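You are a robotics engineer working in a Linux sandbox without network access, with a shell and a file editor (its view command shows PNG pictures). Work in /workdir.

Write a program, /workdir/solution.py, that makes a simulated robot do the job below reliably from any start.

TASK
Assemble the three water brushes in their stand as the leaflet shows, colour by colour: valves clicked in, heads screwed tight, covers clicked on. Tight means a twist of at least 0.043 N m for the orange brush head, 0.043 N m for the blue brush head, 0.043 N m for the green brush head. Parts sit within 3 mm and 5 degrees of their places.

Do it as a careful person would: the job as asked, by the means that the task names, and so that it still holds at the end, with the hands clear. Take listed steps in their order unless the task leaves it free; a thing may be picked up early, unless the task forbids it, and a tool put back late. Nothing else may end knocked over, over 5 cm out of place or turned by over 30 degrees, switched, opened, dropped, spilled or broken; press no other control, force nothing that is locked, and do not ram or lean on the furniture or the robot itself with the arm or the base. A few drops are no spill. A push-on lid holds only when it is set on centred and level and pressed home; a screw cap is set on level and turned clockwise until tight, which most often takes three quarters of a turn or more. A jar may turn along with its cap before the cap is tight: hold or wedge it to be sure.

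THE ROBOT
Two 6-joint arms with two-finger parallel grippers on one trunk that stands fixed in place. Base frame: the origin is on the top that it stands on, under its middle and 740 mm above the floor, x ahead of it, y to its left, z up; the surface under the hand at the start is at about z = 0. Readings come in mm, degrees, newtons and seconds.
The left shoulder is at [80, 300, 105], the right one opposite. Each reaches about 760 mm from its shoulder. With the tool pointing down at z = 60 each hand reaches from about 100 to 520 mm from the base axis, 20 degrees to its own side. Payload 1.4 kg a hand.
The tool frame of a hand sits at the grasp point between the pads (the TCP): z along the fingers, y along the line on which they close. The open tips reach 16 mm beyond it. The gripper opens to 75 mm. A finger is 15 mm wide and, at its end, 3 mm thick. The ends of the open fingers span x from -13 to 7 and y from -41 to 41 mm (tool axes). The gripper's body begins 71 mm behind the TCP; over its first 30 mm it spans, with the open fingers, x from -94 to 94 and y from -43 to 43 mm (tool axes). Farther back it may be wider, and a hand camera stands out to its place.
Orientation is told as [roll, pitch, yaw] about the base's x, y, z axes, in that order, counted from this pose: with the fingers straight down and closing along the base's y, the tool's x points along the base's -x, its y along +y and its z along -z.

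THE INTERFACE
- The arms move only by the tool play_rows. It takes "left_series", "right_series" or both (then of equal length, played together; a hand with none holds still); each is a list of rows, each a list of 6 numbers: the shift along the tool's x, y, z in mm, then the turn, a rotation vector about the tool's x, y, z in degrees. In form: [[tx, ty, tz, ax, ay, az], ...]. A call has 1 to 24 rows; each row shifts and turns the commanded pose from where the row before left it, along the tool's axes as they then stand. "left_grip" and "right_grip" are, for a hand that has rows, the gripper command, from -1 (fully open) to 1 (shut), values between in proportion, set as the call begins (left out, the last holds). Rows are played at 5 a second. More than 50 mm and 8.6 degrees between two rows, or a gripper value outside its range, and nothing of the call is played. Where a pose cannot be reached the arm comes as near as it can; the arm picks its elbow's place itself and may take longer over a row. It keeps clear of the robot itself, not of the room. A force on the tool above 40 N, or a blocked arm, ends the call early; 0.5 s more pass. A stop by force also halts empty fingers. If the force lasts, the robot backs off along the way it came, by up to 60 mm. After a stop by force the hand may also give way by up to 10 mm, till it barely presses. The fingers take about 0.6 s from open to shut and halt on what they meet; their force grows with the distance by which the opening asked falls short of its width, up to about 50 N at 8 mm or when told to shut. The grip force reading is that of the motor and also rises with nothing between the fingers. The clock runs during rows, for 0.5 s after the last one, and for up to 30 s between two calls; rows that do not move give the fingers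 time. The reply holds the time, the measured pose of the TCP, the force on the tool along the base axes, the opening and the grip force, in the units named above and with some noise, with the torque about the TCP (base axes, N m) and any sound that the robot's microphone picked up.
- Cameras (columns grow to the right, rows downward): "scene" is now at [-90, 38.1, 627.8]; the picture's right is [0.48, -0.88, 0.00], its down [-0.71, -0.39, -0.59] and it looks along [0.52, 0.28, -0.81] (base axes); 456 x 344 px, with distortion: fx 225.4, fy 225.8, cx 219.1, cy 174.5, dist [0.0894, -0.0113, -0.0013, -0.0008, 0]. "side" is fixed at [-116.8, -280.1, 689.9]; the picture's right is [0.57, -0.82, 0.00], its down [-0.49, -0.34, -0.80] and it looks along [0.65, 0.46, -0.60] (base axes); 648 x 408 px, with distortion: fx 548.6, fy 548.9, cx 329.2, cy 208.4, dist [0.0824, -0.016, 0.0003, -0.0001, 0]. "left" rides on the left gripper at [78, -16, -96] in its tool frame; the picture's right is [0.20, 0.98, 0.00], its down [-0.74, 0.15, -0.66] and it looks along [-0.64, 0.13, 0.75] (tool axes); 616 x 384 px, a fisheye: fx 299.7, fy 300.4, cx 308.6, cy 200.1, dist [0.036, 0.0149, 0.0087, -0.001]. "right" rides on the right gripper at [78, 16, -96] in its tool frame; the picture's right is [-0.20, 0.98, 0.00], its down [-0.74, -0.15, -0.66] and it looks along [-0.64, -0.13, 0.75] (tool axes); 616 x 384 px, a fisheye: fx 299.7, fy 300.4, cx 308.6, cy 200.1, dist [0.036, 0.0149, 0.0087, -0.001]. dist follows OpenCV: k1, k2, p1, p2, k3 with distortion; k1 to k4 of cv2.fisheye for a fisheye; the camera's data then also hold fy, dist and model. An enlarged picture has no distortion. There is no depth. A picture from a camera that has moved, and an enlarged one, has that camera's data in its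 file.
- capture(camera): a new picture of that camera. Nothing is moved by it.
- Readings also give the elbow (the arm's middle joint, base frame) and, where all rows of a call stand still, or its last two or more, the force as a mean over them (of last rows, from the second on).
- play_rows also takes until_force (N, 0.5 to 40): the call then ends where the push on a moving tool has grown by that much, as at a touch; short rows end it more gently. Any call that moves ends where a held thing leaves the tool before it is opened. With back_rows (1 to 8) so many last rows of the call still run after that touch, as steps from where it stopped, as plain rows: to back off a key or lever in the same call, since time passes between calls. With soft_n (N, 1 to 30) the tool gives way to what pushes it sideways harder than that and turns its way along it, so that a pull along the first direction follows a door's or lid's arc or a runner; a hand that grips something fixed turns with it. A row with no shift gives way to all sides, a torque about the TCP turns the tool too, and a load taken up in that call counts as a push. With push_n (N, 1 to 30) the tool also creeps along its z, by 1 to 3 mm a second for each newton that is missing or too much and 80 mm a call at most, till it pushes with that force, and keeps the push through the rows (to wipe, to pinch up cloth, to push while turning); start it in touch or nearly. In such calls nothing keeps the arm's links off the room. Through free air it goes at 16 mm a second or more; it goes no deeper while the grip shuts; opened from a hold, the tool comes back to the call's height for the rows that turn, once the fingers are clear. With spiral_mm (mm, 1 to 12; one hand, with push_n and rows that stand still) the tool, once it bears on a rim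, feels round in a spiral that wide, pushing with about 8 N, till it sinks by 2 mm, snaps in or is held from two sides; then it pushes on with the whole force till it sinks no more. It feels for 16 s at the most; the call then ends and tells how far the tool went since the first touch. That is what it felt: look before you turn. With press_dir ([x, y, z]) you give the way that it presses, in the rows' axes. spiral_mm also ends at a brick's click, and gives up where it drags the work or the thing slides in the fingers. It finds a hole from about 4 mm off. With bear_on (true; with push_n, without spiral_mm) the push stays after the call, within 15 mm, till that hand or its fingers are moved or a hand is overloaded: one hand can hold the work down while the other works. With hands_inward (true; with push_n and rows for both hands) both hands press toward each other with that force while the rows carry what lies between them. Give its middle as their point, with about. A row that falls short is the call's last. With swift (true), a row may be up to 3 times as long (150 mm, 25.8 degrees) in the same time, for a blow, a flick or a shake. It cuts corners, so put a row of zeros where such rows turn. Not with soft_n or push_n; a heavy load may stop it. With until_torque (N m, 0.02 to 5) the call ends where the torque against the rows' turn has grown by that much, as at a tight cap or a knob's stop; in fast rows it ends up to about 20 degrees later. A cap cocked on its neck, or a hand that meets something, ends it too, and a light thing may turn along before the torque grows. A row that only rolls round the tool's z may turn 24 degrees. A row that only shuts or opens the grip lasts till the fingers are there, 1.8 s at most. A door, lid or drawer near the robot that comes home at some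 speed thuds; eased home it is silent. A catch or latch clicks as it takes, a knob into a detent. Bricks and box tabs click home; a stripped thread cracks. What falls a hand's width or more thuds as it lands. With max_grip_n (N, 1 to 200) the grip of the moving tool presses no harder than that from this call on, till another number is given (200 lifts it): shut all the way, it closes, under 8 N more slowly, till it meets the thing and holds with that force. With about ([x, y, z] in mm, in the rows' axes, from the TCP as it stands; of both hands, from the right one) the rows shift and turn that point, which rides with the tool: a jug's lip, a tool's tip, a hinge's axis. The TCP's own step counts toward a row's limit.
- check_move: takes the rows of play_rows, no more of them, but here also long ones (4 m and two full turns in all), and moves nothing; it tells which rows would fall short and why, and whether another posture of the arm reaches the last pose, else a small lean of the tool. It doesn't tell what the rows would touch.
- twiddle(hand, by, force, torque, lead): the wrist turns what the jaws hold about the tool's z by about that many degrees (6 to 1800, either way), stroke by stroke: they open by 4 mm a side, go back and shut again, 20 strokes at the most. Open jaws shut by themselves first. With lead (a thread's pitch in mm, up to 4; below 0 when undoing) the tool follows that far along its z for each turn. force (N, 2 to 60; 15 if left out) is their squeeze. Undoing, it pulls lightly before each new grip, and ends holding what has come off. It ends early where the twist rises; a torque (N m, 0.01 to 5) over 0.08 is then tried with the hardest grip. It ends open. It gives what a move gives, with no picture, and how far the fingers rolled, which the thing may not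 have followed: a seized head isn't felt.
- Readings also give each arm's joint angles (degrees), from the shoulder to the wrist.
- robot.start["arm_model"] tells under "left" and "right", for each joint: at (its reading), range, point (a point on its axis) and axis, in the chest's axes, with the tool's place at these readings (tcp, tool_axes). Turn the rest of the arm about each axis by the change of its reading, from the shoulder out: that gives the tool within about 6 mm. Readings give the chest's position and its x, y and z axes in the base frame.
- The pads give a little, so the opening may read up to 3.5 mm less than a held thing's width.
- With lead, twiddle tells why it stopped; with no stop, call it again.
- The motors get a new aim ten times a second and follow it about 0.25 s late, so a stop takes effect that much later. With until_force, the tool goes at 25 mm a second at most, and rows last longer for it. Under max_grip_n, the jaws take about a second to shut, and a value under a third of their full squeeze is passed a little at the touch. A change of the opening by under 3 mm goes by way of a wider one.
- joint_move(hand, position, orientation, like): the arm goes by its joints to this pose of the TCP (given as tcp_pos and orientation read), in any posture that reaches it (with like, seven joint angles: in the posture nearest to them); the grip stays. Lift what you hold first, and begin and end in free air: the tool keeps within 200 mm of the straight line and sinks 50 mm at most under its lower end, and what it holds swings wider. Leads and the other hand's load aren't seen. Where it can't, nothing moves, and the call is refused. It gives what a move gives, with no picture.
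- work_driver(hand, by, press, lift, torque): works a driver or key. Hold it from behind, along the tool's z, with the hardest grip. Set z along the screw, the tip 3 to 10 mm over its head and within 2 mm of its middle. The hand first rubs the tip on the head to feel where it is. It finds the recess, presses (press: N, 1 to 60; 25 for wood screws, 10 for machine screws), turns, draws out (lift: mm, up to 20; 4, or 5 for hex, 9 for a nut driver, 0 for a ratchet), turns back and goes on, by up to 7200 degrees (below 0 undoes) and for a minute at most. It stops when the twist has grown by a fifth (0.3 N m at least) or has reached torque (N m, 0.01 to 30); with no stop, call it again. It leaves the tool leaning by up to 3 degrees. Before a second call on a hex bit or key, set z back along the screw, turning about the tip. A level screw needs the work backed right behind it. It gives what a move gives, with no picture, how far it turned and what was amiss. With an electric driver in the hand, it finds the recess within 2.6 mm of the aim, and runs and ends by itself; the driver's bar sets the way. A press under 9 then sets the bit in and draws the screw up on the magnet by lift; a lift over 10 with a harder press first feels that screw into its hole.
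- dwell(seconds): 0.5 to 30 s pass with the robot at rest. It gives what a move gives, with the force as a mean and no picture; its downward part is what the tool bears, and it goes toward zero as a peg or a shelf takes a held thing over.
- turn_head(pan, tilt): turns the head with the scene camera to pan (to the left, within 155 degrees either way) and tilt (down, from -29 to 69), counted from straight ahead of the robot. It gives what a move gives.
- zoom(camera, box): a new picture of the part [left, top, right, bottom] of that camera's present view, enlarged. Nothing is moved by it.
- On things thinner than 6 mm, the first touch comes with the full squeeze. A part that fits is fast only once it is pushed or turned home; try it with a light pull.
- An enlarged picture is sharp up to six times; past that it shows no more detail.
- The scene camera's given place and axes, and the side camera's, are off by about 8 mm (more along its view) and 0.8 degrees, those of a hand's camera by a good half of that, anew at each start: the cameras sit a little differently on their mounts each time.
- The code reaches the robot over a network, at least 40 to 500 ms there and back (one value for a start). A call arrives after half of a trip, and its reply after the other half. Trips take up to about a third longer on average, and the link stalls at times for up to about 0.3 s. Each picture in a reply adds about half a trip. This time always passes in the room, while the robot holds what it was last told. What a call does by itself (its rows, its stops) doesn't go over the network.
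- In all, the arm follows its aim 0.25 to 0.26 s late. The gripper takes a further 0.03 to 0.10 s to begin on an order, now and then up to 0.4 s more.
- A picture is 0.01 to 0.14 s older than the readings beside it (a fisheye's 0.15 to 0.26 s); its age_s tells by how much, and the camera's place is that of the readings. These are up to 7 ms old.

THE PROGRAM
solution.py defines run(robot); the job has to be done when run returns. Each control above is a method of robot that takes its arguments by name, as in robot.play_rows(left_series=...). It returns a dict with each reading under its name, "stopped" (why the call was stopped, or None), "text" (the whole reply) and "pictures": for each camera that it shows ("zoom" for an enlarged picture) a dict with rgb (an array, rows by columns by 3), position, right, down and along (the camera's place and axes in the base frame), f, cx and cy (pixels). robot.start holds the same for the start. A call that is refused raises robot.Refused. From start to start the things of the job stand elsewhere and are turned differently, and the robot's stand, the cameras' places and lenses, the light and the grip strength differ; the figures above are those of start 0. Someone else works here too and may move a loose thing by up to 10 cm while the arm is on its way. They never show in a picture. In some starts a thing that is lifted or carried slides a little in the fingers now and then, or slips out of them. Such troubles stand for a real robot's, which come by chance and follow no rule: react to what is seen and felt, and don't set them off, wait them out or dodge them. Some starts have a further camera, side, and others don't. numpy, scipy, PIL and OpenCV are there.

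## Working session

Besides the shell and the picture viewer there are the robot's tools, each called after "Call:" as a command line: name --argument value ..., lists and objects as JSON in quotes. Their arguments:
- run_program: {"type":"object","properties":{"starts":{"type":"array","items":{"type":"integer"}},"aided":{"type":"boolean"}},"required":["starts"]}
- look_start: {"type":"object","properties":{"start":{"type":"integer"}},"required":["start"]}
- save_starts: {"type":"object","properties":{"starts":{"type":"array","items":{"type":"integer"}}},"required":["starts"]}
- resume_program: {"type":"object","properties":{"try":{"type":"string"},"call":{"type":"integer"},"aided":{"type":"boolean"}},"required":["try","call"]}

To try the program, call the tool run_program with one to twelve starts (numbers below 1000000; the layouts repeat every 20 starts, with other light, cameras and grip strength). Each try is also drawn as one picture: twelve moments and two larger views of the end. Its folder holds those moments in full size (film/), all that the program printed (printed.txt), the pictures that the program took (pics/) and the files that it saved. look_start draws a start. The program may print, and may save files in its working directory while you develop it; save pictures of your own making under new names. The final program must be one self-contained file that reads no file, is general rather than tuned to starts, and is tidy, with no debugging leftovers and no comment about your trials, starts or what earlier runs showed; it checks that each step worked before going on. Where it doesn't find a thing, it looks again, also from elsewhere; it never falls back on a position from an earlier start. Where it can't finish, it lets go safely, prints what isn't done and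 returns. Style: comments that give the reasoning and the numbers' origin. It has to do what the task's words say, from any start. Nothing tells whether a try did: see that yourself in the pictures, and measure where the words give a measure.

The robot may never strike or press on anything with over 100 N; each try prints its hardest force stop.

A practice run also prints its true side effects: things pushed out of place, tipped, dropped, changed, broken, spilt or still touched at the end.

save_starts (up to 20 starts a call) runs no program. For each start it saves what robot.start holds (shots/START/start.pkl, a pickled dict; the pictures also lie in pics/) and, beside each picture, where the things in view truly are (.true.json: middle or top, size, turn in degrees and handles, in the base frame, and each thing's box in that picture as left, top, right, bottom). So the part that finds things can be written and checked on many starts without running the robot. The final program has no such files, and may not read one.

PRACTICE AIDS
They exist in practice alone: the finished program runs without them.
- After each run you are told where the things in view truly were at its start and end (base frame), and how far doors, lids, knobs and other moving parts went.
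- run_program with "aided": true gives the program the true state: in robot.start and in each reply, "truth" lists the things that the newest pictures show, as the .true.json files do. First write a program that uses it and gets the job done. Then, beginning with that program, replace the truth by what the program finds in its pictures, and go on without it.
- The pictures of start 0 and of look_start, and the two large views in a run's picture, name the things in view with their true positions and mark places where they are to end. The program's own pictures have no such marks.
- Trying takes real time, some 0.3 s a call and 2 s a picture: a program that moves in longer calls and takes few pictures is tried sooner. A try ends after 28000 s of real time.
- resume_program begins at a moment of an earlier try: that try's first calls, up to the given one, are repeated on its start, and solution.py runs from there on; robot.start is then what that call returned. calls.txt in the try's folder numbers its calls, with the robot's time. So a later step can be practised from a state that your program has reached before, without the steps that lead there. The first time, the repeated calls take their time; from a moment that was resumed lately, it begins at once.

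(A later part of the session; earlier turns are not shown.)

```bash
cd /workdir && ls && wc -l src/* && cat mk.sh res.sh && cat src/k_job.py
```

```text
dev.py
dims.py
e1.py
e2.py
grid.py
kin.py
kinpart.py
kinstudy.pkl
layouts.txt
lib0.py
lim.py
mk.sh
mont.py
pics
pl.py
poses.py
res.sh
runs
shots
solution.py
src
src_old
start0
study.py
study2.py
study3.py
study4.py
study5.py
t1.py
t10.py
t11.py
t12.py
t13.py
t14.py
t15.py
t16.py
t17.py
t2.py
t3.py
t4.py
t5.py
t6.py
t7.py
t8.py
t9.py
v
x1.py
x10.py
x11.py
x12.py
x13.py
x2.py
x3.py
x4.py
x5.py
x6.py
x7.py
x8.py
x9.py
   80 src/a_geom.py
  138 src/b_arm.py
  194 src/c_view.py
  153 src/d_shapes.py
   42 src/e_calib.py
  144 src/f_hand.py
  107 src/g_room.py
  125 src/h_find.py
  105 src/i_eyes.py
  141 src/j_plan.py
  326 src/k_job.py
   94 src/z_dev.py
 1649 total
#!/bin/bash
cat /workdir/src/[a-z]_*.py "$@" > /workdir/solution.py
#!/bin/bash
# res.sh rundir checkpoint [stop_after]
cat /workdir/src/[a-z]_*.py > /workdir/solution.py
python - <<PY
import pickle,base64
c=pickle.load(open('/workdir/runs/$1/ckpt.pkl','rb'))['$2']
open('/workdir/solution.py','a').write('\nRESUME=%r\nSTOP_AFTER=%r\n'%(base64.b64encode(pickle.dumps(c)),'$3'))
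print('call',c['n'])
PY
# ---------------------------------------------------------------- the job

SEEN = 0.65   # a fit with this much of its outline on edges has found its thing; wrong ones get about half
LIGHT = 8.0   # N: with this push on it, a barrel stays put in its hole while its head runs down the thread
FIRM = 20.0   # N: and with this while the head is tightened; 15 is just enough
TIGHT = 0.05  # N m: the 0.043 asked for, and a little more


class Job:
    """Puts the parts in one by one. hold is the gripped thing's pose in the tool frame, or None."""

    def __init__(self, robot):
        self.robot, self.room, self.hand, self.hold = robot, Room(), Hand(robot), None
        self.scout, self.planner = Scout(self.hand, self.room), Planner(self.hand, self.room)

    # ------------------------------------------------------------ close looks

    def see_loose(self, thing, mm):
        """Corrects the pose of a thing near the hand, known to about mm; it is lost if it isn't there."""
        pose, length = thing.pose, thing.shape.length
        view = self.hand.zoom(place(pose, [0 * UP, length * UP]), 10 + 2 * mm)
        spread = spread_of([mm, mm, 1.2], 0.5 if stands(pose) else [0.7, 0.7, 2], lever=pose[:3, 2] * thing.kind.lying)
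        fit = Fit(view, thing.shape, pose, spread, veil(self.room, thing, pose))
        if fit.support < SEEN or not has_colour(view, thing, fit.pose):
            thing.pose, self.last_seen = None, pose[:3, 3]
            raise Trouble("it is not seen where it was")
        thing.pose = fit.pose

    def see_held(self, thing, view):
        """Measures how the thing sits in the fingers, and gives its pose. It may have slid or swung."""
        self.check_grip(thing)
        fits, skew = [], 1 + 15 * abs(self.hold[1, 2])
        for swing, mm in ((0, 1.5), (0, 4), (-12, 2), (12, 2), (-24, 2), (24, 2), (-38, 2), (38, 2)):
            guess = view.tool @ frame(PAD, turn([0, swing, 0])) @ frame(-PAD) @ self.hold
            spread = spread_of([mm, 0.4, mm], [skew, 4, skew], view.tool[:3, :3], place(view.tool, PAD) - guess[:3, 3])
            fits.append(Fit(view, thing.shape, guess, spread))
            if fits[-1].support > 0.85:
                break
        fit = max(fits, key=lambda fit: fit.support)
        if fit.support < SEEN:
            raise Trouble("it can't be made out in the fingers")
        self.hold = inverse(view.tool) @ fit.pose
        return fit.pose

    def see_base(self, thing, view, kind, mm, also=()):
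        """Corrects where the thing's brush stands, by its part of this kind or else by the stand.

        The arm's remaining errors of 2 or 3 mm differ from pose to pose. They are put down to the
        stand's place, so that it is right for the pose from which it was seen last.
        """
        room = self.room
        if kind is None:
            shape, pose, point, apart = STAND, room.stand, room.holes[thing.colour], [STAND]
        else:
            base = room.things[thing.colour, kind]
            shape, pose, point, apart = base.shape, base.pose, base.shape.length * UP, [base]
        spread = spread_of([mm, mm, 0.6 * mm], 0.3 if kind is None else 0.5, lever=pose[:3, :3] @ point)
        fit = Fit(view, shape, pose, spread, room.hiding(apart, also))
        if fit.support < SEEN:
            raise Trouble("its place is not seen where it was")
        room.set_stand(shifted(room.stand, place(fit.pose, point) - place(pose, point)))
        return fit

    def see_miss(self, thing, mm):
        """How far the held thing's foot is from the middle of what it goes into or over."""
        hole, top = self.room.hole(thing.colour), entry(self.room, thing)
        if thing.kind is BARREL:
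            points = [hole + side * 60 * self.room.stand[:3, 0] for side in (-1, 1)]
        else:
            points = [hole + (thing.kind.home - 22) * UP, place(self.hand.pose @ self.hold, thing.shape.length * UP)]
        view = self.hand.zoom(np.array(points), 10)
        pose = self.see_held(thing, view)
        base = {BARREL: None, COVER: HEAD}.get(thing.kind, BARREL)
        self.see_base(thing, view, base, mm, [(thing.shape, pose)])
        return pose[:3, 3] - self.room.hole(thing.colour) - top * UP

    def see_gap(self, thing):
        """How far above home a thing in the stand sits; it is lost if it isn't there."""
        kind, hole = thing.kind, self.room.hole(thing.colour)
        heights = (0, 72) if kind is BARREL else (42, kind.home + thing.shape.length + 4)
        view = self.hand.zoom(hole + np.array(heights)[:, None] * UP, 12)
        if kind is BARREL:
            self.see_base(thing, view, None, 2)
            home, doubt = thing.pose, [0.7, 0.7, 3]
        else:
            barrel = self.see_base(thing, view, BARREL, 2.5).pose
            home, doubt = barrel @ frame((kind.home - BARREL.home) * UP), [0.25, 0.25, 3]
        fit = Fit(view, thing.shape, home, spread_of(doubt, 0.8), veil(self.room, thing, home))
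        if fit.support < SEEN:
            thing.state, thing.pose, self.last_seen = "loose", None, hole
            raise Trouble("it is not seen in its place")
        return (fit.pose[:3, 3] - home[:3, 3]) @ home[:3, 2]

    # ------------------------------------------------------------ gripping and carrying

    def travel(self, pose, thing=None):
        """Goes to a pose by a clear way, also for the thing in the hand."""
        balls = self.hand.balls()
        if thing is not None:
            heights = np.linspace(thing.shape.radius, thing.shape.length - 3, 10)[:, None]
            balls = np.vstack([balls, np.c_[place(self.hold, heights * UP), np.full(10, thing.shape.radius)]])
        path = route(self.hand.arm, self.room, self.hand.q, self.hand.angles(pose), balls)
        if path is None:
            raise Trouble("there is no clear way for the arm")
        self.hand.follow(path)

    def hover(self, thing, stance):
        """Brings the open fingers 12 mm over a thing's top, ready to come straight down."""
        self.hand.grip(jaws(thing))
        pose = grasp(self.room, thing, *stance)
        top = place(thing.pose, thing.shape.length * UP)[2] + (0 if stands(thing.pose) else thing.shape.radius)
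        steps = int(np.ceil((top + 12 - place(pose, TIPS)[:, 2].min()) / 8))
        self.travel(self.hand.arm.true_pose(rising(self.hand.arm, self.hand.angles(pose))[steps]))

    def check_grip(self, thing):
        # A valve held by its flange reads 2.5 mm more, a barrel by its neck 4 mm less.
        if not -2.5 < self.hand.opening - thing.kind.width < 3.2:
            raise Trouble(f"the fingers stand at {self.hand.opening:.0f} mm, not on it")

    def shut(self, thing, force=200):
        self.hand.grip(0, force)
        self.check_grip(thing)
        self.hold = hold_after(self.hand.pose, thing.pose)

    def let_go(self, thing):
        self.hand.grip(jaws(thing))
        self.hold = None

    def pick(self, thing):
        hand, stance = self.hand, self.planner.picking(thing)
        self.hover(thing, stance)
        self.see_loose(thing, 3.5)
        hand.arrive(shifted(grasp(self.room, thing, *stance), 11 * UP), TIPS[0], (1.5, 2.5), 4)
        for _ in range(3):
            self.see_loose(thing, 1.5)
            goal = grasp(self.room, thing, *stance)
            if np.linalg.norm(place(goal, TIPS[0]) - place(hand.pose, TIPS[0])) < 1.4:
                break
            hand.arrive(goal, TIPS[0], (0.8, 0.9), 5)
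        # Gripped askew, a barrel has to turn into line, which its cradle allows only once it is lifted.
        askew = not stands(thing.pose) and abs(stance[0]) > 3
        self.shut(thing, 10 if askew else 200)
        self.taken_from, thing.state, thing.pose = hand.pose, "held", None
        if askew:
            hand.rise(24)
            hand.grip(0)
        hand.rise(16 if askew else 40)
        self.see_held(thing, hand.zoom(place(hand.pose @ self.hold, [0 * UP, thing.shape.length * UP]), 18))

    def put_back(self, thing):
        """Lets go of a held thing just where it was taken from."""
        self.travel(shifted(self.taken_from, 16 * UP), thing)
        self.hand.arrive(shifted(self.taken_from, 2 * UP), PAD, (1.0, 1.5), 3)
        thing.state, thing.pose = "loose", self.hand.pose @ self.hold
        self.let_go(thing)
        self.hand.rise(40)

    # ------------------------------------------------------------ putting on

    def standing_at(self, thing, height, heading=None):
        """The tool's pose that has the held thing's foot so high over its hole."""
        heading = heading_of(self.hand.goal[:3, 2]) if heading is None else heading
        return upright(self.hold, self.room.hole(thing.colour) + height * UP, heading)

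    def foot_height(self, thing):
        # Under a push, the motors read the tool 0.3 mm a newton deeper than it is.
        return place(self.hand.pose, self.hold[:3, 3])[2] - self.room.hole(thing.colour)[2] + 0.3 * self.hand.force

    def set_on(self, thing):
        """Lines the held thing up by sight, tries it lightly and, if it goes in, lowers it all the way."""
        hand, kind, top = self.hand, thing.kind, entry(self.room, thing)
        heading = self.planner.placing(thing, self.hold)[1]
        if heading is None:
            raise Trouble("held like this, it can't be brought to its place")
        self.travel(self.standing_at(thing, top + 20, heading), thing)
        self.see_miss(thing, 3)
        for hop in range(12):
            hand.arrive(self.standing_at(thing, top + 3.5, heading), self.hold[:3, 3], (0.6, 1.5), 2, aside=5)
            miss, foot = self.see_miss(thing, 1.5), self.hold[:3, 3]
            if np.hypot(*miss[:2]) < kind.fit + 0.06 * hop and miss[2] < 6:
                # From where it is seen to be right it goes straight down, with too little force to do harm.
                hand.goal, hand.lead = hand.pose, gap(hand.aim, read_pose(hand.reply))
                touch = shifted(hand.pose, -miss[2] * UP)
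                hand.press(foot, (touch, 0, 3), (shifted(touch, -UP), 2.5 if kind is VALVE else 1.5, 4))
                if self.foot_height(thing) < top - 2:
                    rows = 3 + int((top - kind.rest) / 3)
                    hand.press(foot, (self.standing_at(thing, kind.rest, heading), 3.5, rows))
                    if self.foot_height(thing) < kind.rest + 2.5:
                        thing.state = "set"
                        self.room.set_stand(self.room.stand)
                        return
                hand.press(foot, (self.standing_at(thing, self.foot_height(thing), heading), 0, 3),
                           (self.standing_at(thing, top + 6, heading), 0, 8))
        raise Trouble("it does not go in")

    def regrip(self, thing, heading, pitch, gap_above):
        """Grips a thing in the stand, which sits so far above home, with the hand already round or over it."""
        thing.pose = frame(self.room.hole(thing.colour) + (thing.kind.home + gap_above) * UP)
        self.hand.arrive(grasp(self.room, thing, heading, pitch), TIPS[0], (1.5, 1.5), 4)
        self.shut(thing)

    def release(self, thing):
        """Eases off the push, opens, and rises enough for a free look at the thing."""
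        self.hand.press(self.hold[:3, 3], (self.standing_at(thing, self.foot_height(thing)), 0, 6))
        self.let_go(thing)
        self.hand.rise(24)

    def push_home(self, thing):
        """Presses a barrel to the bottom of its hole, or a valve or cover till it clicks."""
        hand, kind = self.hand, thing.kind
        if self.hold is None:
            pitch, first, last = self.planner.turning(thing, kind.push)
            self.hover(thing, ((first + last) / 2, pitch))
            self.regrip(thing, (first + last) / 2, pitch, self.see_gap(thing))
        # A cover clicks at about 4 N and a valve at about 11.
        for force in (6,) if kind is BARREL else np.arange(7, kind.push + 1, 6):
            if kind is BARREL or "snap" not in hand.heard:
                hand.press(self.hold[:3, 3], (self.standing_at(thing, kind.home), force, 6))
        self.release(thing)
        above = self.see_gap(thing)
        if above > (2.0 if kind is BARREL or "snap" in hand.heard else 0.6):
            raise Trouble(f"it sits {above:.1f} mm too high")

    def screw(self, thing):
        """Turns a head clockwise stroke by stroke till it is seen to be down and felt to be tight.

        The thread takes two turns for its 4 mm. The other arm can't reach round the leaflet to hold
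        the barrel, so the push on the head holds it by its friction in the stand.
        """
        hand = self.hand
        if self.hold is not None:
            self.release(thing)
        pitch, first, last = self.planner.turning(thing, FIRM)
        self.hover(thing, (first, pitch))
        rows, turned, firmly = int((first - last) / 7) + 1, 0, 0
        while turned < 2000:
            above = self.see_gap(thing)
            self.regrip(thing, first, pitch, above)
            start, end = (grasp(self.room, thing, heading, pitch) for heading in (first, last))
            axis = place(inverse(start), thing.pose[:3, 3])
            # The last 0.7 mm, and what the sight of it may be off by, are less than 200 degrees.
            down = above < 0.7
            force = FIRM if down or turned > 900 else LIGHT
            try:
                hand.press(axis, (start, force, 5))
                hand.press(axis, (end, force, rows), **({"until_torque": TIGHT} if down and firmly >= 200 else {}))
            except Stopped:
                if "torque" not in hand.reply["stopped"]:
                    raise
                self.release(thing)
                return
            turned, firmly = turned + first - last, firmly + down * (first - last)
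            hand.press(axis, (end, 0, 5))
            self.let_go(thing)
            hand.press(axis, (start, 0, rows))
        raise Trouble(f"it is {above:.1f} mm from home and not felt to be tight")

    # ------------------------------------------------------------ the course of the work

    def advance(self, thing):
        """Takes a thing from whatever state it is in to fast."""
        if thing.state == "loose" and thing.pose is None:
            self.hand.grip(75)
            self.scout.find_parts([(*self.last_seen[:2], 1)])
            if thing.pose is None:
                raise Trouble("it is nowhere to be seen")
        if thing.state == "loose":
            self.pick(thing)
        self.hand.heard = ""
        if thing.state == "held":
            self.set_on(thing)
        if thing.kind is HEAD:
            self.screw(thing)
        else:
            self.push_home(thing)
        thing.state = "fast"
        self.room.set_stand(self.room.stand)

    def back_off(self, thing, give_up_hold):
        """After trouble: takes the push off, lets go of what isn't being carried, and rises."""
        hand = self.hand
        hand.follow([hand.q])
        if thing.state == "held" and hand.opening < 4:
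            thing.state, self.last_seen = "loose", hand.pose[:3, 3]
        if thing.state != "held":
            self.let_go(thing)
        hand.rise(56)
        if thing.state == "held" and give_up_hold:
            self.put_back(thing)

    def mount(self, thing):
        for attempt in range(ATTEMPTS):
            try:
                return self.advance(thing)
            except Trouble as trouble:
                print(f"{thing}: {trouble}")
            try:
                self.back_off(thing, attempt % 2 == 1)
            except Trouble as trouble:
                print(f"{thing}: {trouble}")

    def work(self):
        room, home = self.room, self.hand.pose
        self.scout.calibrate()
        self.scout.find_parts()
        # Far holes first: the hand then never has to reach over a taller brush.
        order = sorted(COLOURS, key=lambda colour: -np.linalg.norm(room.hole(colour) - self.hand.arm.points[0]))
        for stage, kind in enumerate(KINDS):
            for colour in order:
                thing = room.things[colour, kind]
                if thing.state != "fast" and all(room.things[colour, k].state == "fast" for k in KINDS[:stage]):
                    self.mount(thing)
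        self.travel(shifted(home, 70 * UP))


ATTEMPTS = 6


def run(robot):
    job = Job(robot)
    try:
        job.work()
    except Trouble as trouble:
        print(trouble)
    undone = [str(thing) for thing in job.room.things.values() if thing.state != "fast"]
    print("Not done: " + ", ".join(undone) if undone else "All three brushes are assembled.")
```

```bash
cd /workdir && cat src/a_geom.py src/b_arm.py src/j_plan.py
```

```text
import itertools
from dataclasses import dataclass

import cv2
import numpy as np
from scipy.ndimage import median_filter
from scipy.optimize import least_squares
from scipy.spatial import ConvexHull
from scipy.spatial.transform import Rotation

UP = np.array([0.0, 0.0, 1.0])
TOOL_DOWN = np.diag([-1.0, 1.0, -1.0])  # the tool's axes at roll = pitch = yaw = 0


class Trouble(Exception):
    """A step did not work; the message says what was seen or felt."""


class Stopped(Trouble):
    """The robot ended a move early."""


def unit(v):
    v = np.asarray(v, float)
    return v / (np.linalg.norm(v, axis=-1, keepdims=True) + 1e-12)


def turn(degrees):
    """Rotation matrix of a rotation vector."""
    return cv2.Rodrigues(np.radians(np.asarray(degrees, float)))[0]


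def turn_of(matrix):
    """Rotation vector of a rotation matrix, in degrees."""
    return Rotation.from_matrix(matrix).as_rotvec(degrees=True)


def angle(a, b):
    return np.degrees(np.arccos(np.clip(unit(a) @ unit(b), -1, 1)))


def frame(position, axes=np.eye(3)):
    pose = np.eye(4)
    pose[:3, :3], pose[:3, 3] = axes, position
    return pose


def place(pose, points):
    return np.asarray(points, float) @ pose[:3, :3].T + pose[:3, 3]


def shifted(pose, by):
    return frame(pose[:3, 3] + by, pose[:3, :3])


def nudged(pose, step):
    """The pose shifted by step[:3] and turned about its own origin by step[3:], in outer axes."""
    return frame(pose[:3, 3] + step[:3], turn(step[3:]) @ pose[:3, :3])


def gap(goal, pose):
    """The step that nudges pose on to goal."""
    return np.r_[goal[:3, 3] - pose[:3, 3], turn_of(goal[:3, :3] @ pose[:3, :3].T)]


def tool_axes(heading, pitch, roll=0.0):
    """Fingers towards heading and pitch degrees below level; the camera is beneath at roll 0."""
    return turn([0, 0, heading]) @ turn([0, pitch - 90, 0]) @ TOOL_DOWN @ turn([0, 0, roll])


def along(position, axis):
    """A pose whose z is the given axis: all that a round part needs."""
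    z = unit(axis)
    x = unit(np.cross(np.eye(3)[np.argmin(abs(z))], z))
    return frame(position, np.c_[x, np.cross(z, x), z])


inverse = np.linalg.inv


# ---------------------------------------------------------------- the arm and its errors

JOINTS = [0, 1, 3, 4, 5, 6]  # of the seven readings the third stands for no joint
STIFFNESS = np.array([80, 80, 80, 10, 10, 10.0])  # N m per radian, measured by pressing on the stand


class Arm:
    """The left arm as its motors read it, and as it truly stands.

    The difference is a fixed offset in each joint, sag in shoulder and elbow, and the
    camera's seat on its mount. Places are given in the frame of this corrected arm.
    """

    def __init__(self, start, reply):
        model, chest = start["arm_model"]["left"], np.array(start["chest position"])
        self.zero = np.array(model["at"])[JOINTS]
        self.low, self.high = np.array(model["range"])[JOINTS].T
        self.points = np.array(model["point"])[JOINTS] + chest
        self.axes = unit(np.array(model["axis"])[JOINTS])
        axes = Rotation.from_matrix(np.array(model["tool_axes"]).T).as_matrix()
        self.tool = frame(np.array(model["tcp"]) + chest, axes)
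        self.mount = inverse(read_pose(reply)) @ camera_pose(reply["pictures"]["left"])
        # The errors before any picture is taken: six joint offsets (degrees; the first is only a
        # choice of frame, the wrist's make up most of the 2 to 6 that the data sheet admits), sag
        # of shoulder and elbow (degrees per N m), the camera's shift (mm) and turn (degrees).
        self.expected = np.r_[np.zeros(6), 0.0, 0.22, np.zeros(6)]
        self.doubt = np.diag(np.r_[0.01, 0.6, 0.6, 5, 5, 5, 0.1, 0.12, 4, 4, 4, 0.5, 0.5, 0.5] ** 2)
        self.errors = self.expected.copy()
        # Upper arm upright, forearm level, fingers down: from here the links' sizes are read.
        tool, points, _ = self.chain(np.array([0, 0, 90, 90, 90, 0]))
        self.square = points[:4]
        self.wrist_link = points[3, 2] - points[4, 2]
        self.wrist_centre = place(inverse(tool), points[3] - self.wrist_link * UP)

    def chain(self, q):
        """The tool's pose, and a point on and the axis of each joint."""
        axes, shift, points, joint_axes = np.eye(3), np.zeros(3), [], []
        for point, axis, by in zip(self.points, self.axes, q - self.zero):
            points.append(axes @ point + shift)
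            joint_axes.append(axes @ axis)
            axes = axes @ turn(axis * by)
            shift = points[-1] - axes @ point
        return frame(shift, axes) @ self.tool, np.array(points), np.array(joint_axes)

    def bent(self, q, errors=None):
        """True joint angles for read ones. The links' masses (kg) are guesses that the sag scales."""
        errors = self.errors if errors is None else errors
        tool, points, axes = self.chain(q)
        middles = np.vstack([(points[1:4] + points[2:5]) / 2, points[5], place(tool, [-40, 0, -90])])
        weights = 9.81e-3 * np.array([1.2, 1.0, 0.45, 0.4, 0.7])
        true = q + errors[:6]
        for j in (1, 2):
            moment = weights[j - 1:] @ (middles[j - 1:] - points[j])
            true[j] += errors[5 + j] * (moment[0] * axes[j, 1] - moment[1] * axes[j, 0])
        return true

    def true_pose(self, q, errors=None):
        return self.chain(self.bent(q, errors))[0]

    def camera(self, errors=None):
        """The camera's pose in the tool frame."""
        return nudged(self.mount, (self.errors if errors is None else errors)[8:])

    def closed_form(self, pose):
        """Joint angles for an arm whose three pitch axes are exactly parallel, elbow up."""
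        base, shoulder, elbow, wrist = self.square
        fingers, centre = pose[:3, 2], place(pose, self.wrist_centre)
        bearing = np.arctan2(centre[1] - base[1], centre[0] - base[0])
        out, left = np.array([np.cos(bearing), np.sin(bearing), 0]), np.array([-np.sin(bearing), np.cos(bearing), 0])
        # In the arm's plane, as complex numbers: outward + i * upward.
        way = complex(fingers @ out, fingers[2])
        span = complex((centre - base) @ out - (shoulder - base)[0], centre[2] - shoulder[2])
        span -= self.wrist_link * way / abs(way)
        upper, fore = (complex(v[0], v[2]) for v in (elbow - shoulder, wrist - elbow))
        cosine = (abs(span) ** 2 - abs(upper) ** 2 - abs(fore) ** 2) / (2 * abs(upper * fore))
        if abs(cosine) > 1:
            return None
        bend = np.arccos(cosine)
        lean = -np.angle(span / (abs(upper) + abs(fore) * np.exp(-1j * bend)) / upper)
        fold = bend + np.angle(fore / upper)
        yaw_axis = unit(np.cross(left, fingers))
        q = np.degrees([-bearing, lean, fold + np.pi / 2, np.angle(np.exp(-1j * (lean + fold)) / way),
                        np.arccos(np.clip(-fingers @ left, -1, 1)),
                        np.arctan2(yaw_axis @ pose[:3, 1], yaw_axis @ pose[:3, 0])])
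        return q

    def solve(self, pose):
        """Joint angles at which the chain has this pose; None if it is too far away."""
        q = self.closed_form(pose)
        again = None if q is None else self.closed_form(self.chain(q)[0])
        return None if again is None else 2 * q - again

    def reach(self, pose, slack=-5):
        """Read joint angles that truly put the tool there and keep slack degrees from the stops."""
        true = self.solve(pose)
        if true is None:
            return None
        q = true - self.errors[:6]
        q = q + true - self.bent(q)
        return q if self.slack(q) > slack else None

    def slack(self, q):
        """Degrees to the nearest joint stop, or mm of reach to spare before the elbow is straight.

        The arm is 516 mm long and straight when the elbow reads 14 degrees.
        """
        spare = 516 * (1 - np.cos(np.radians(max(q[2] + self.errors[2] - 14, 0)) / 2))
        return min((q - self.low).min(), (self.high - q).min(), spare)

    def clearance(self, q, balls):
        """How far balls (x, y, z, radius) keep from the arm's own foot and upper arm."""
        foot, shoulder, elbow = self.chain(q)[1][:3]
        distances = []
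        for a, b, radius in ((foot * [1, 1, 0], foot + 45 * UP, 62), (shoulder, elbow, 45)):
            share = np.clip((balls[:, :3] - a) @ (b - a) / ((b - a) @ (b - a)), 0, 1)
            distances.append(np.linalg.norm(balls[:, :3] - a - share[:, None] * (b - a), axis=1) - radius)
        return (np.min(distances, 0) - balls[:, 3]).min()

    def pressing(self, q, point, force):
        """The angles to ask for so that, standing at q, this point of the tool pushes with force."""
        tool, points, axes = self.chain(self.bent(q))
        torques = np.cross(axes, place(tool, point) - points) @ force / 1000
        return q + np.degrees(torques / STIFFNESS)

    def bearing(self, point):
        return np.degrees(np.arctan2(*(point - self.points[0])[1::-1]))


def read_pose(reply):
    axes = Rotation.from_euler("xyz", reply["left_orientation"], degrees=True).as_matrix()
    return frame(reply["left_tcp_pos"], axes @ TOOL_DOWN)


def camera_pose(picture):
    axes = np.c_[picture["right"], picture["down"], picture["along"]]
    return frame(picture["position"], Rotation.from_matrix(axes).as_matrix())


# ---------------------------------------------------------------- choosing how to hold things

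TIPS = np.array([[7.0, 0, 16], [-4.3, 0, 16]])  # the fingertips' two corners, midway between the fingers
PAD = np.array([1.0, 0, 11])  # the middle of the patch that grips
GOOD, LEAST = 12.0, 3.0  # margins, in degrees or mm: more than GOOD is no better, less than LEAST is no use


def heading_of(way):
    return np.degrees(np.arctan2(way[1], way[0]))


def grasp(room, thing, heading, pitch, roll=0):
    """The tool's pose to grip a thing. For a lying one, heading counts from the way to its foot."""
    pose, kind = thing.pose, thing.kind
    if stands(pose):
        axes, (height, short) = tool_axes(heading, pitch), kind.standing
        return frame(place(pose, height * UP) - short * turn([0, 0, heading])[:, 0] - axes @ TIPS[0], axes)
    axes = tool_axes(heading_of(-pose[:3, 2]) + heading, pitch, roll)
    corners = (TIPS - TIPS.mean(0)) @ axes.T
    middle = place(pose, (kind.lying + abs(corners[0] @ pose[:3, 2])) * UP)
    # The lower corner goes well under the thing's axis, but stays 2 mm above the board.
    depth = np.clip(middle[2] - room.floor - 2, 0.6 * kind.paint[2], 7)
    return frame(middle + (abs(corners[0, 2]) - depth) * UP - axes @ TIPS.mean(0), axes)


def hold_after(tool, pose):
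    """A thing's pose in the tool frame once the fingers have shut on it.

    They centre it, but their pads are so soft and narrow that they take out little of a skew.
    """
    loose = inverse(tool) @ pose
    height = (PAD - loose[:3, 3]) @ loose[:3, 2]
    axis = unit(loose[:3, 2] * [1, 0.7, 1])
    return along(place(loose, height * UP) * [1, 0, 1] - height * axis, axis)


def upright(hold, foot, heading):
    """The tool's pose, with the fingers towards heading, that stands the held thing on this point."""
    ahead = unit(UP - hold[2, 2] * hold[:3, 2])
    axes = turn([0, 0, heading]) @ np.array([ahead, np.cross(hold[:3, 2], ahead), hold[:3, 2]])
    return frame(foot - axes @ hold[:3, 3], axes)


def entry(room, thing):
    """The height above the stand at which a thing's foot first meets what it goes into or over."""
    if thing.kind is BARREL:
        return 0.0
    below = room.things[thing.colour, KINDS[KINDS.index(thing.kind) - 1]]
    return below.kind.home + below.shape.length


def jaws(thing):
    """An opening that leaves 7 mm on each side."""
    return 2 * thing.shape.radius + 14


class Planner:
    """Tries headings and pitches of the hand for reach, room and a free view, and picks the best."""

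    def __init__(self, hand, room):
        self.hand, self.arm, self.room = hand, hand.arm, room

    def margin(self, poses, balls, apart, floor=None, point=None, force=0.0):
        """The least margin at these poses; in the last, point pushes down with force."""
        least = GOOD
        for pose in poses:
            q = self.arm.reach(pose, 0)
            if q is None:
                return -np.inf
            placed = carried(pose, balls)
            least = min(least, self.arm.slack(q), self.arm.clearance(q, placed), self.room.clearance(placed, apart, floor))
        # What is asked for in a push must be in reach too, but the arm never gets there.
        return min(least, 2 * self.arm.slack(self.arm.pressing(q, point, -force * UP))) if force else least

    def blindness(self, pose, points, apart):
        """The share of these points that the camera can't see from this pose of the tool."""
        return self.room.hiding(apart)(points, place(pose, self.arm.camera()[:3, 3])).mean()

    def brush(self, colour):
        return [thing for thing in self.room.things.values() if thing.colour == colour and thing.state != "loose"]

    def placing(self, thing, hold):
        """The best (worth, heading) with which to put a thing, held like this, in its place."""
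        hole, top, own = self.room.hole(thing.colour), entry(self.room, thing), self.brush(thing.colour)
        balls, best = self.hand.balls(jaws(thing)), (-np.inf, None)
        for aside in range(-120, 121, 10):
            heading = self.arm.bearing(hole) + aside
            poses = [upright(hold, hole + height * UP, heading) for height in (top + 20, thing.kind.home)]
            worth = self.margin(poses, balls, own, point=hold[:3, 3], force=thing.kind.push)
            if worth > LEAST:
                watched = hole + np.maximum(top - np.arange(0, 50, 10), 1)[:, None] * UP
                # From the arm's own side, the left, the hand has the most room.
                worth -= 6 * self.blindness(shifted(poses[0], -17 * UP), watched, own) + 0.02 * abs(aside + 15)
                best = max(best, (worth, heading))
        return best

    def picking(self, thing):
        """The best (heading, pitch, roll) to grip a loose thing so that it can also be placed."""
        if stands(thing.pose):
            bearing = self.arm.bearing(thing.pose[:3, 3])
            # At about 58 degrees the thing's side lies along the whole of the pad.
            options = [((bearing + aside, pitch, 0), 0.015 * abs(aside) + 0.12 * abs(pitch - 58))
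                       for aside in range(-120, 121, 10) for pitch in range(30, 76, 5)]
        else:
            options = [((askew, pitch, roll), 0.15 * abs(askew) + 0.03 * abs(pitch - 50))
                       for askew in range(-24, 25, 3) for pitch in range(33, 91, 3) for roll in (0, 180)]
        balls, rated = self.hand.balls(jaws(thing)), []
        watched = place(thing.pose, np.linspace(*thing.kind.paint[:2], 6)[:, None] * UP)
        for stance, cost in options:
            pose = grasp(self.room, thing, *stance)
            floor = place(pose, TIPS)[:, 2].min() - GOOD  # the fingertips are meant to go low
            margin = self.margin([pose, shifted(pose, 12 * UP)], balls, [thing], floor)
            if margin > LEAST:
                rated.append((margin - cost - 6 * self.blindness(pose, watched, [thing]), stance, pose))
        placings, best = {}, (-np.inf, None)
        for worth, stance, pose in sorted(rated, key=lambda option: -option[0]):
            if worth > best[0]:
                if stance[1:] not in placings:
                    placings[stance[1:]] = self.placing(thing, hold_after(pose, thing.pose))[0]
                best = max(best, (worth - GOOD + placings[stance[1:]], stance), key=lambda option: option[0])
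        if best[1] is None:
            raise Trouble("no way to grip it leaves the hand room")
        return best[1]

    def turning(self, thing, force):
        """The (pitch, first heading, last heading) of the longest clockwise stroke on a thing in the stand."""
        balls, own, best = self.hand.balls(jaws(thing)), self.brush(thing.colour), (0, None)
        bearing = self.arm.bearing(thing.pose[:3, 3])
        for pitch in range(40, 71, 5):
            run = []
            for heading in bearing + np.arange(80, -81, -5):
                pose = grasp(self.room, thing, heading, pitch)
                free = self.margin([shifted(pose, 15 * UP), pose], balls, own, point=PAD, force=force) > 6
                run = run + [heading] if free else []
                if run:
                    best = max(best, (run[0] - run[-1] + 0.1 * pitch, (pitch, run[0], run[-1])))
        if best[1] is None:
            raise Trouble("the hand has no room at the brush")
        return best[1]
```

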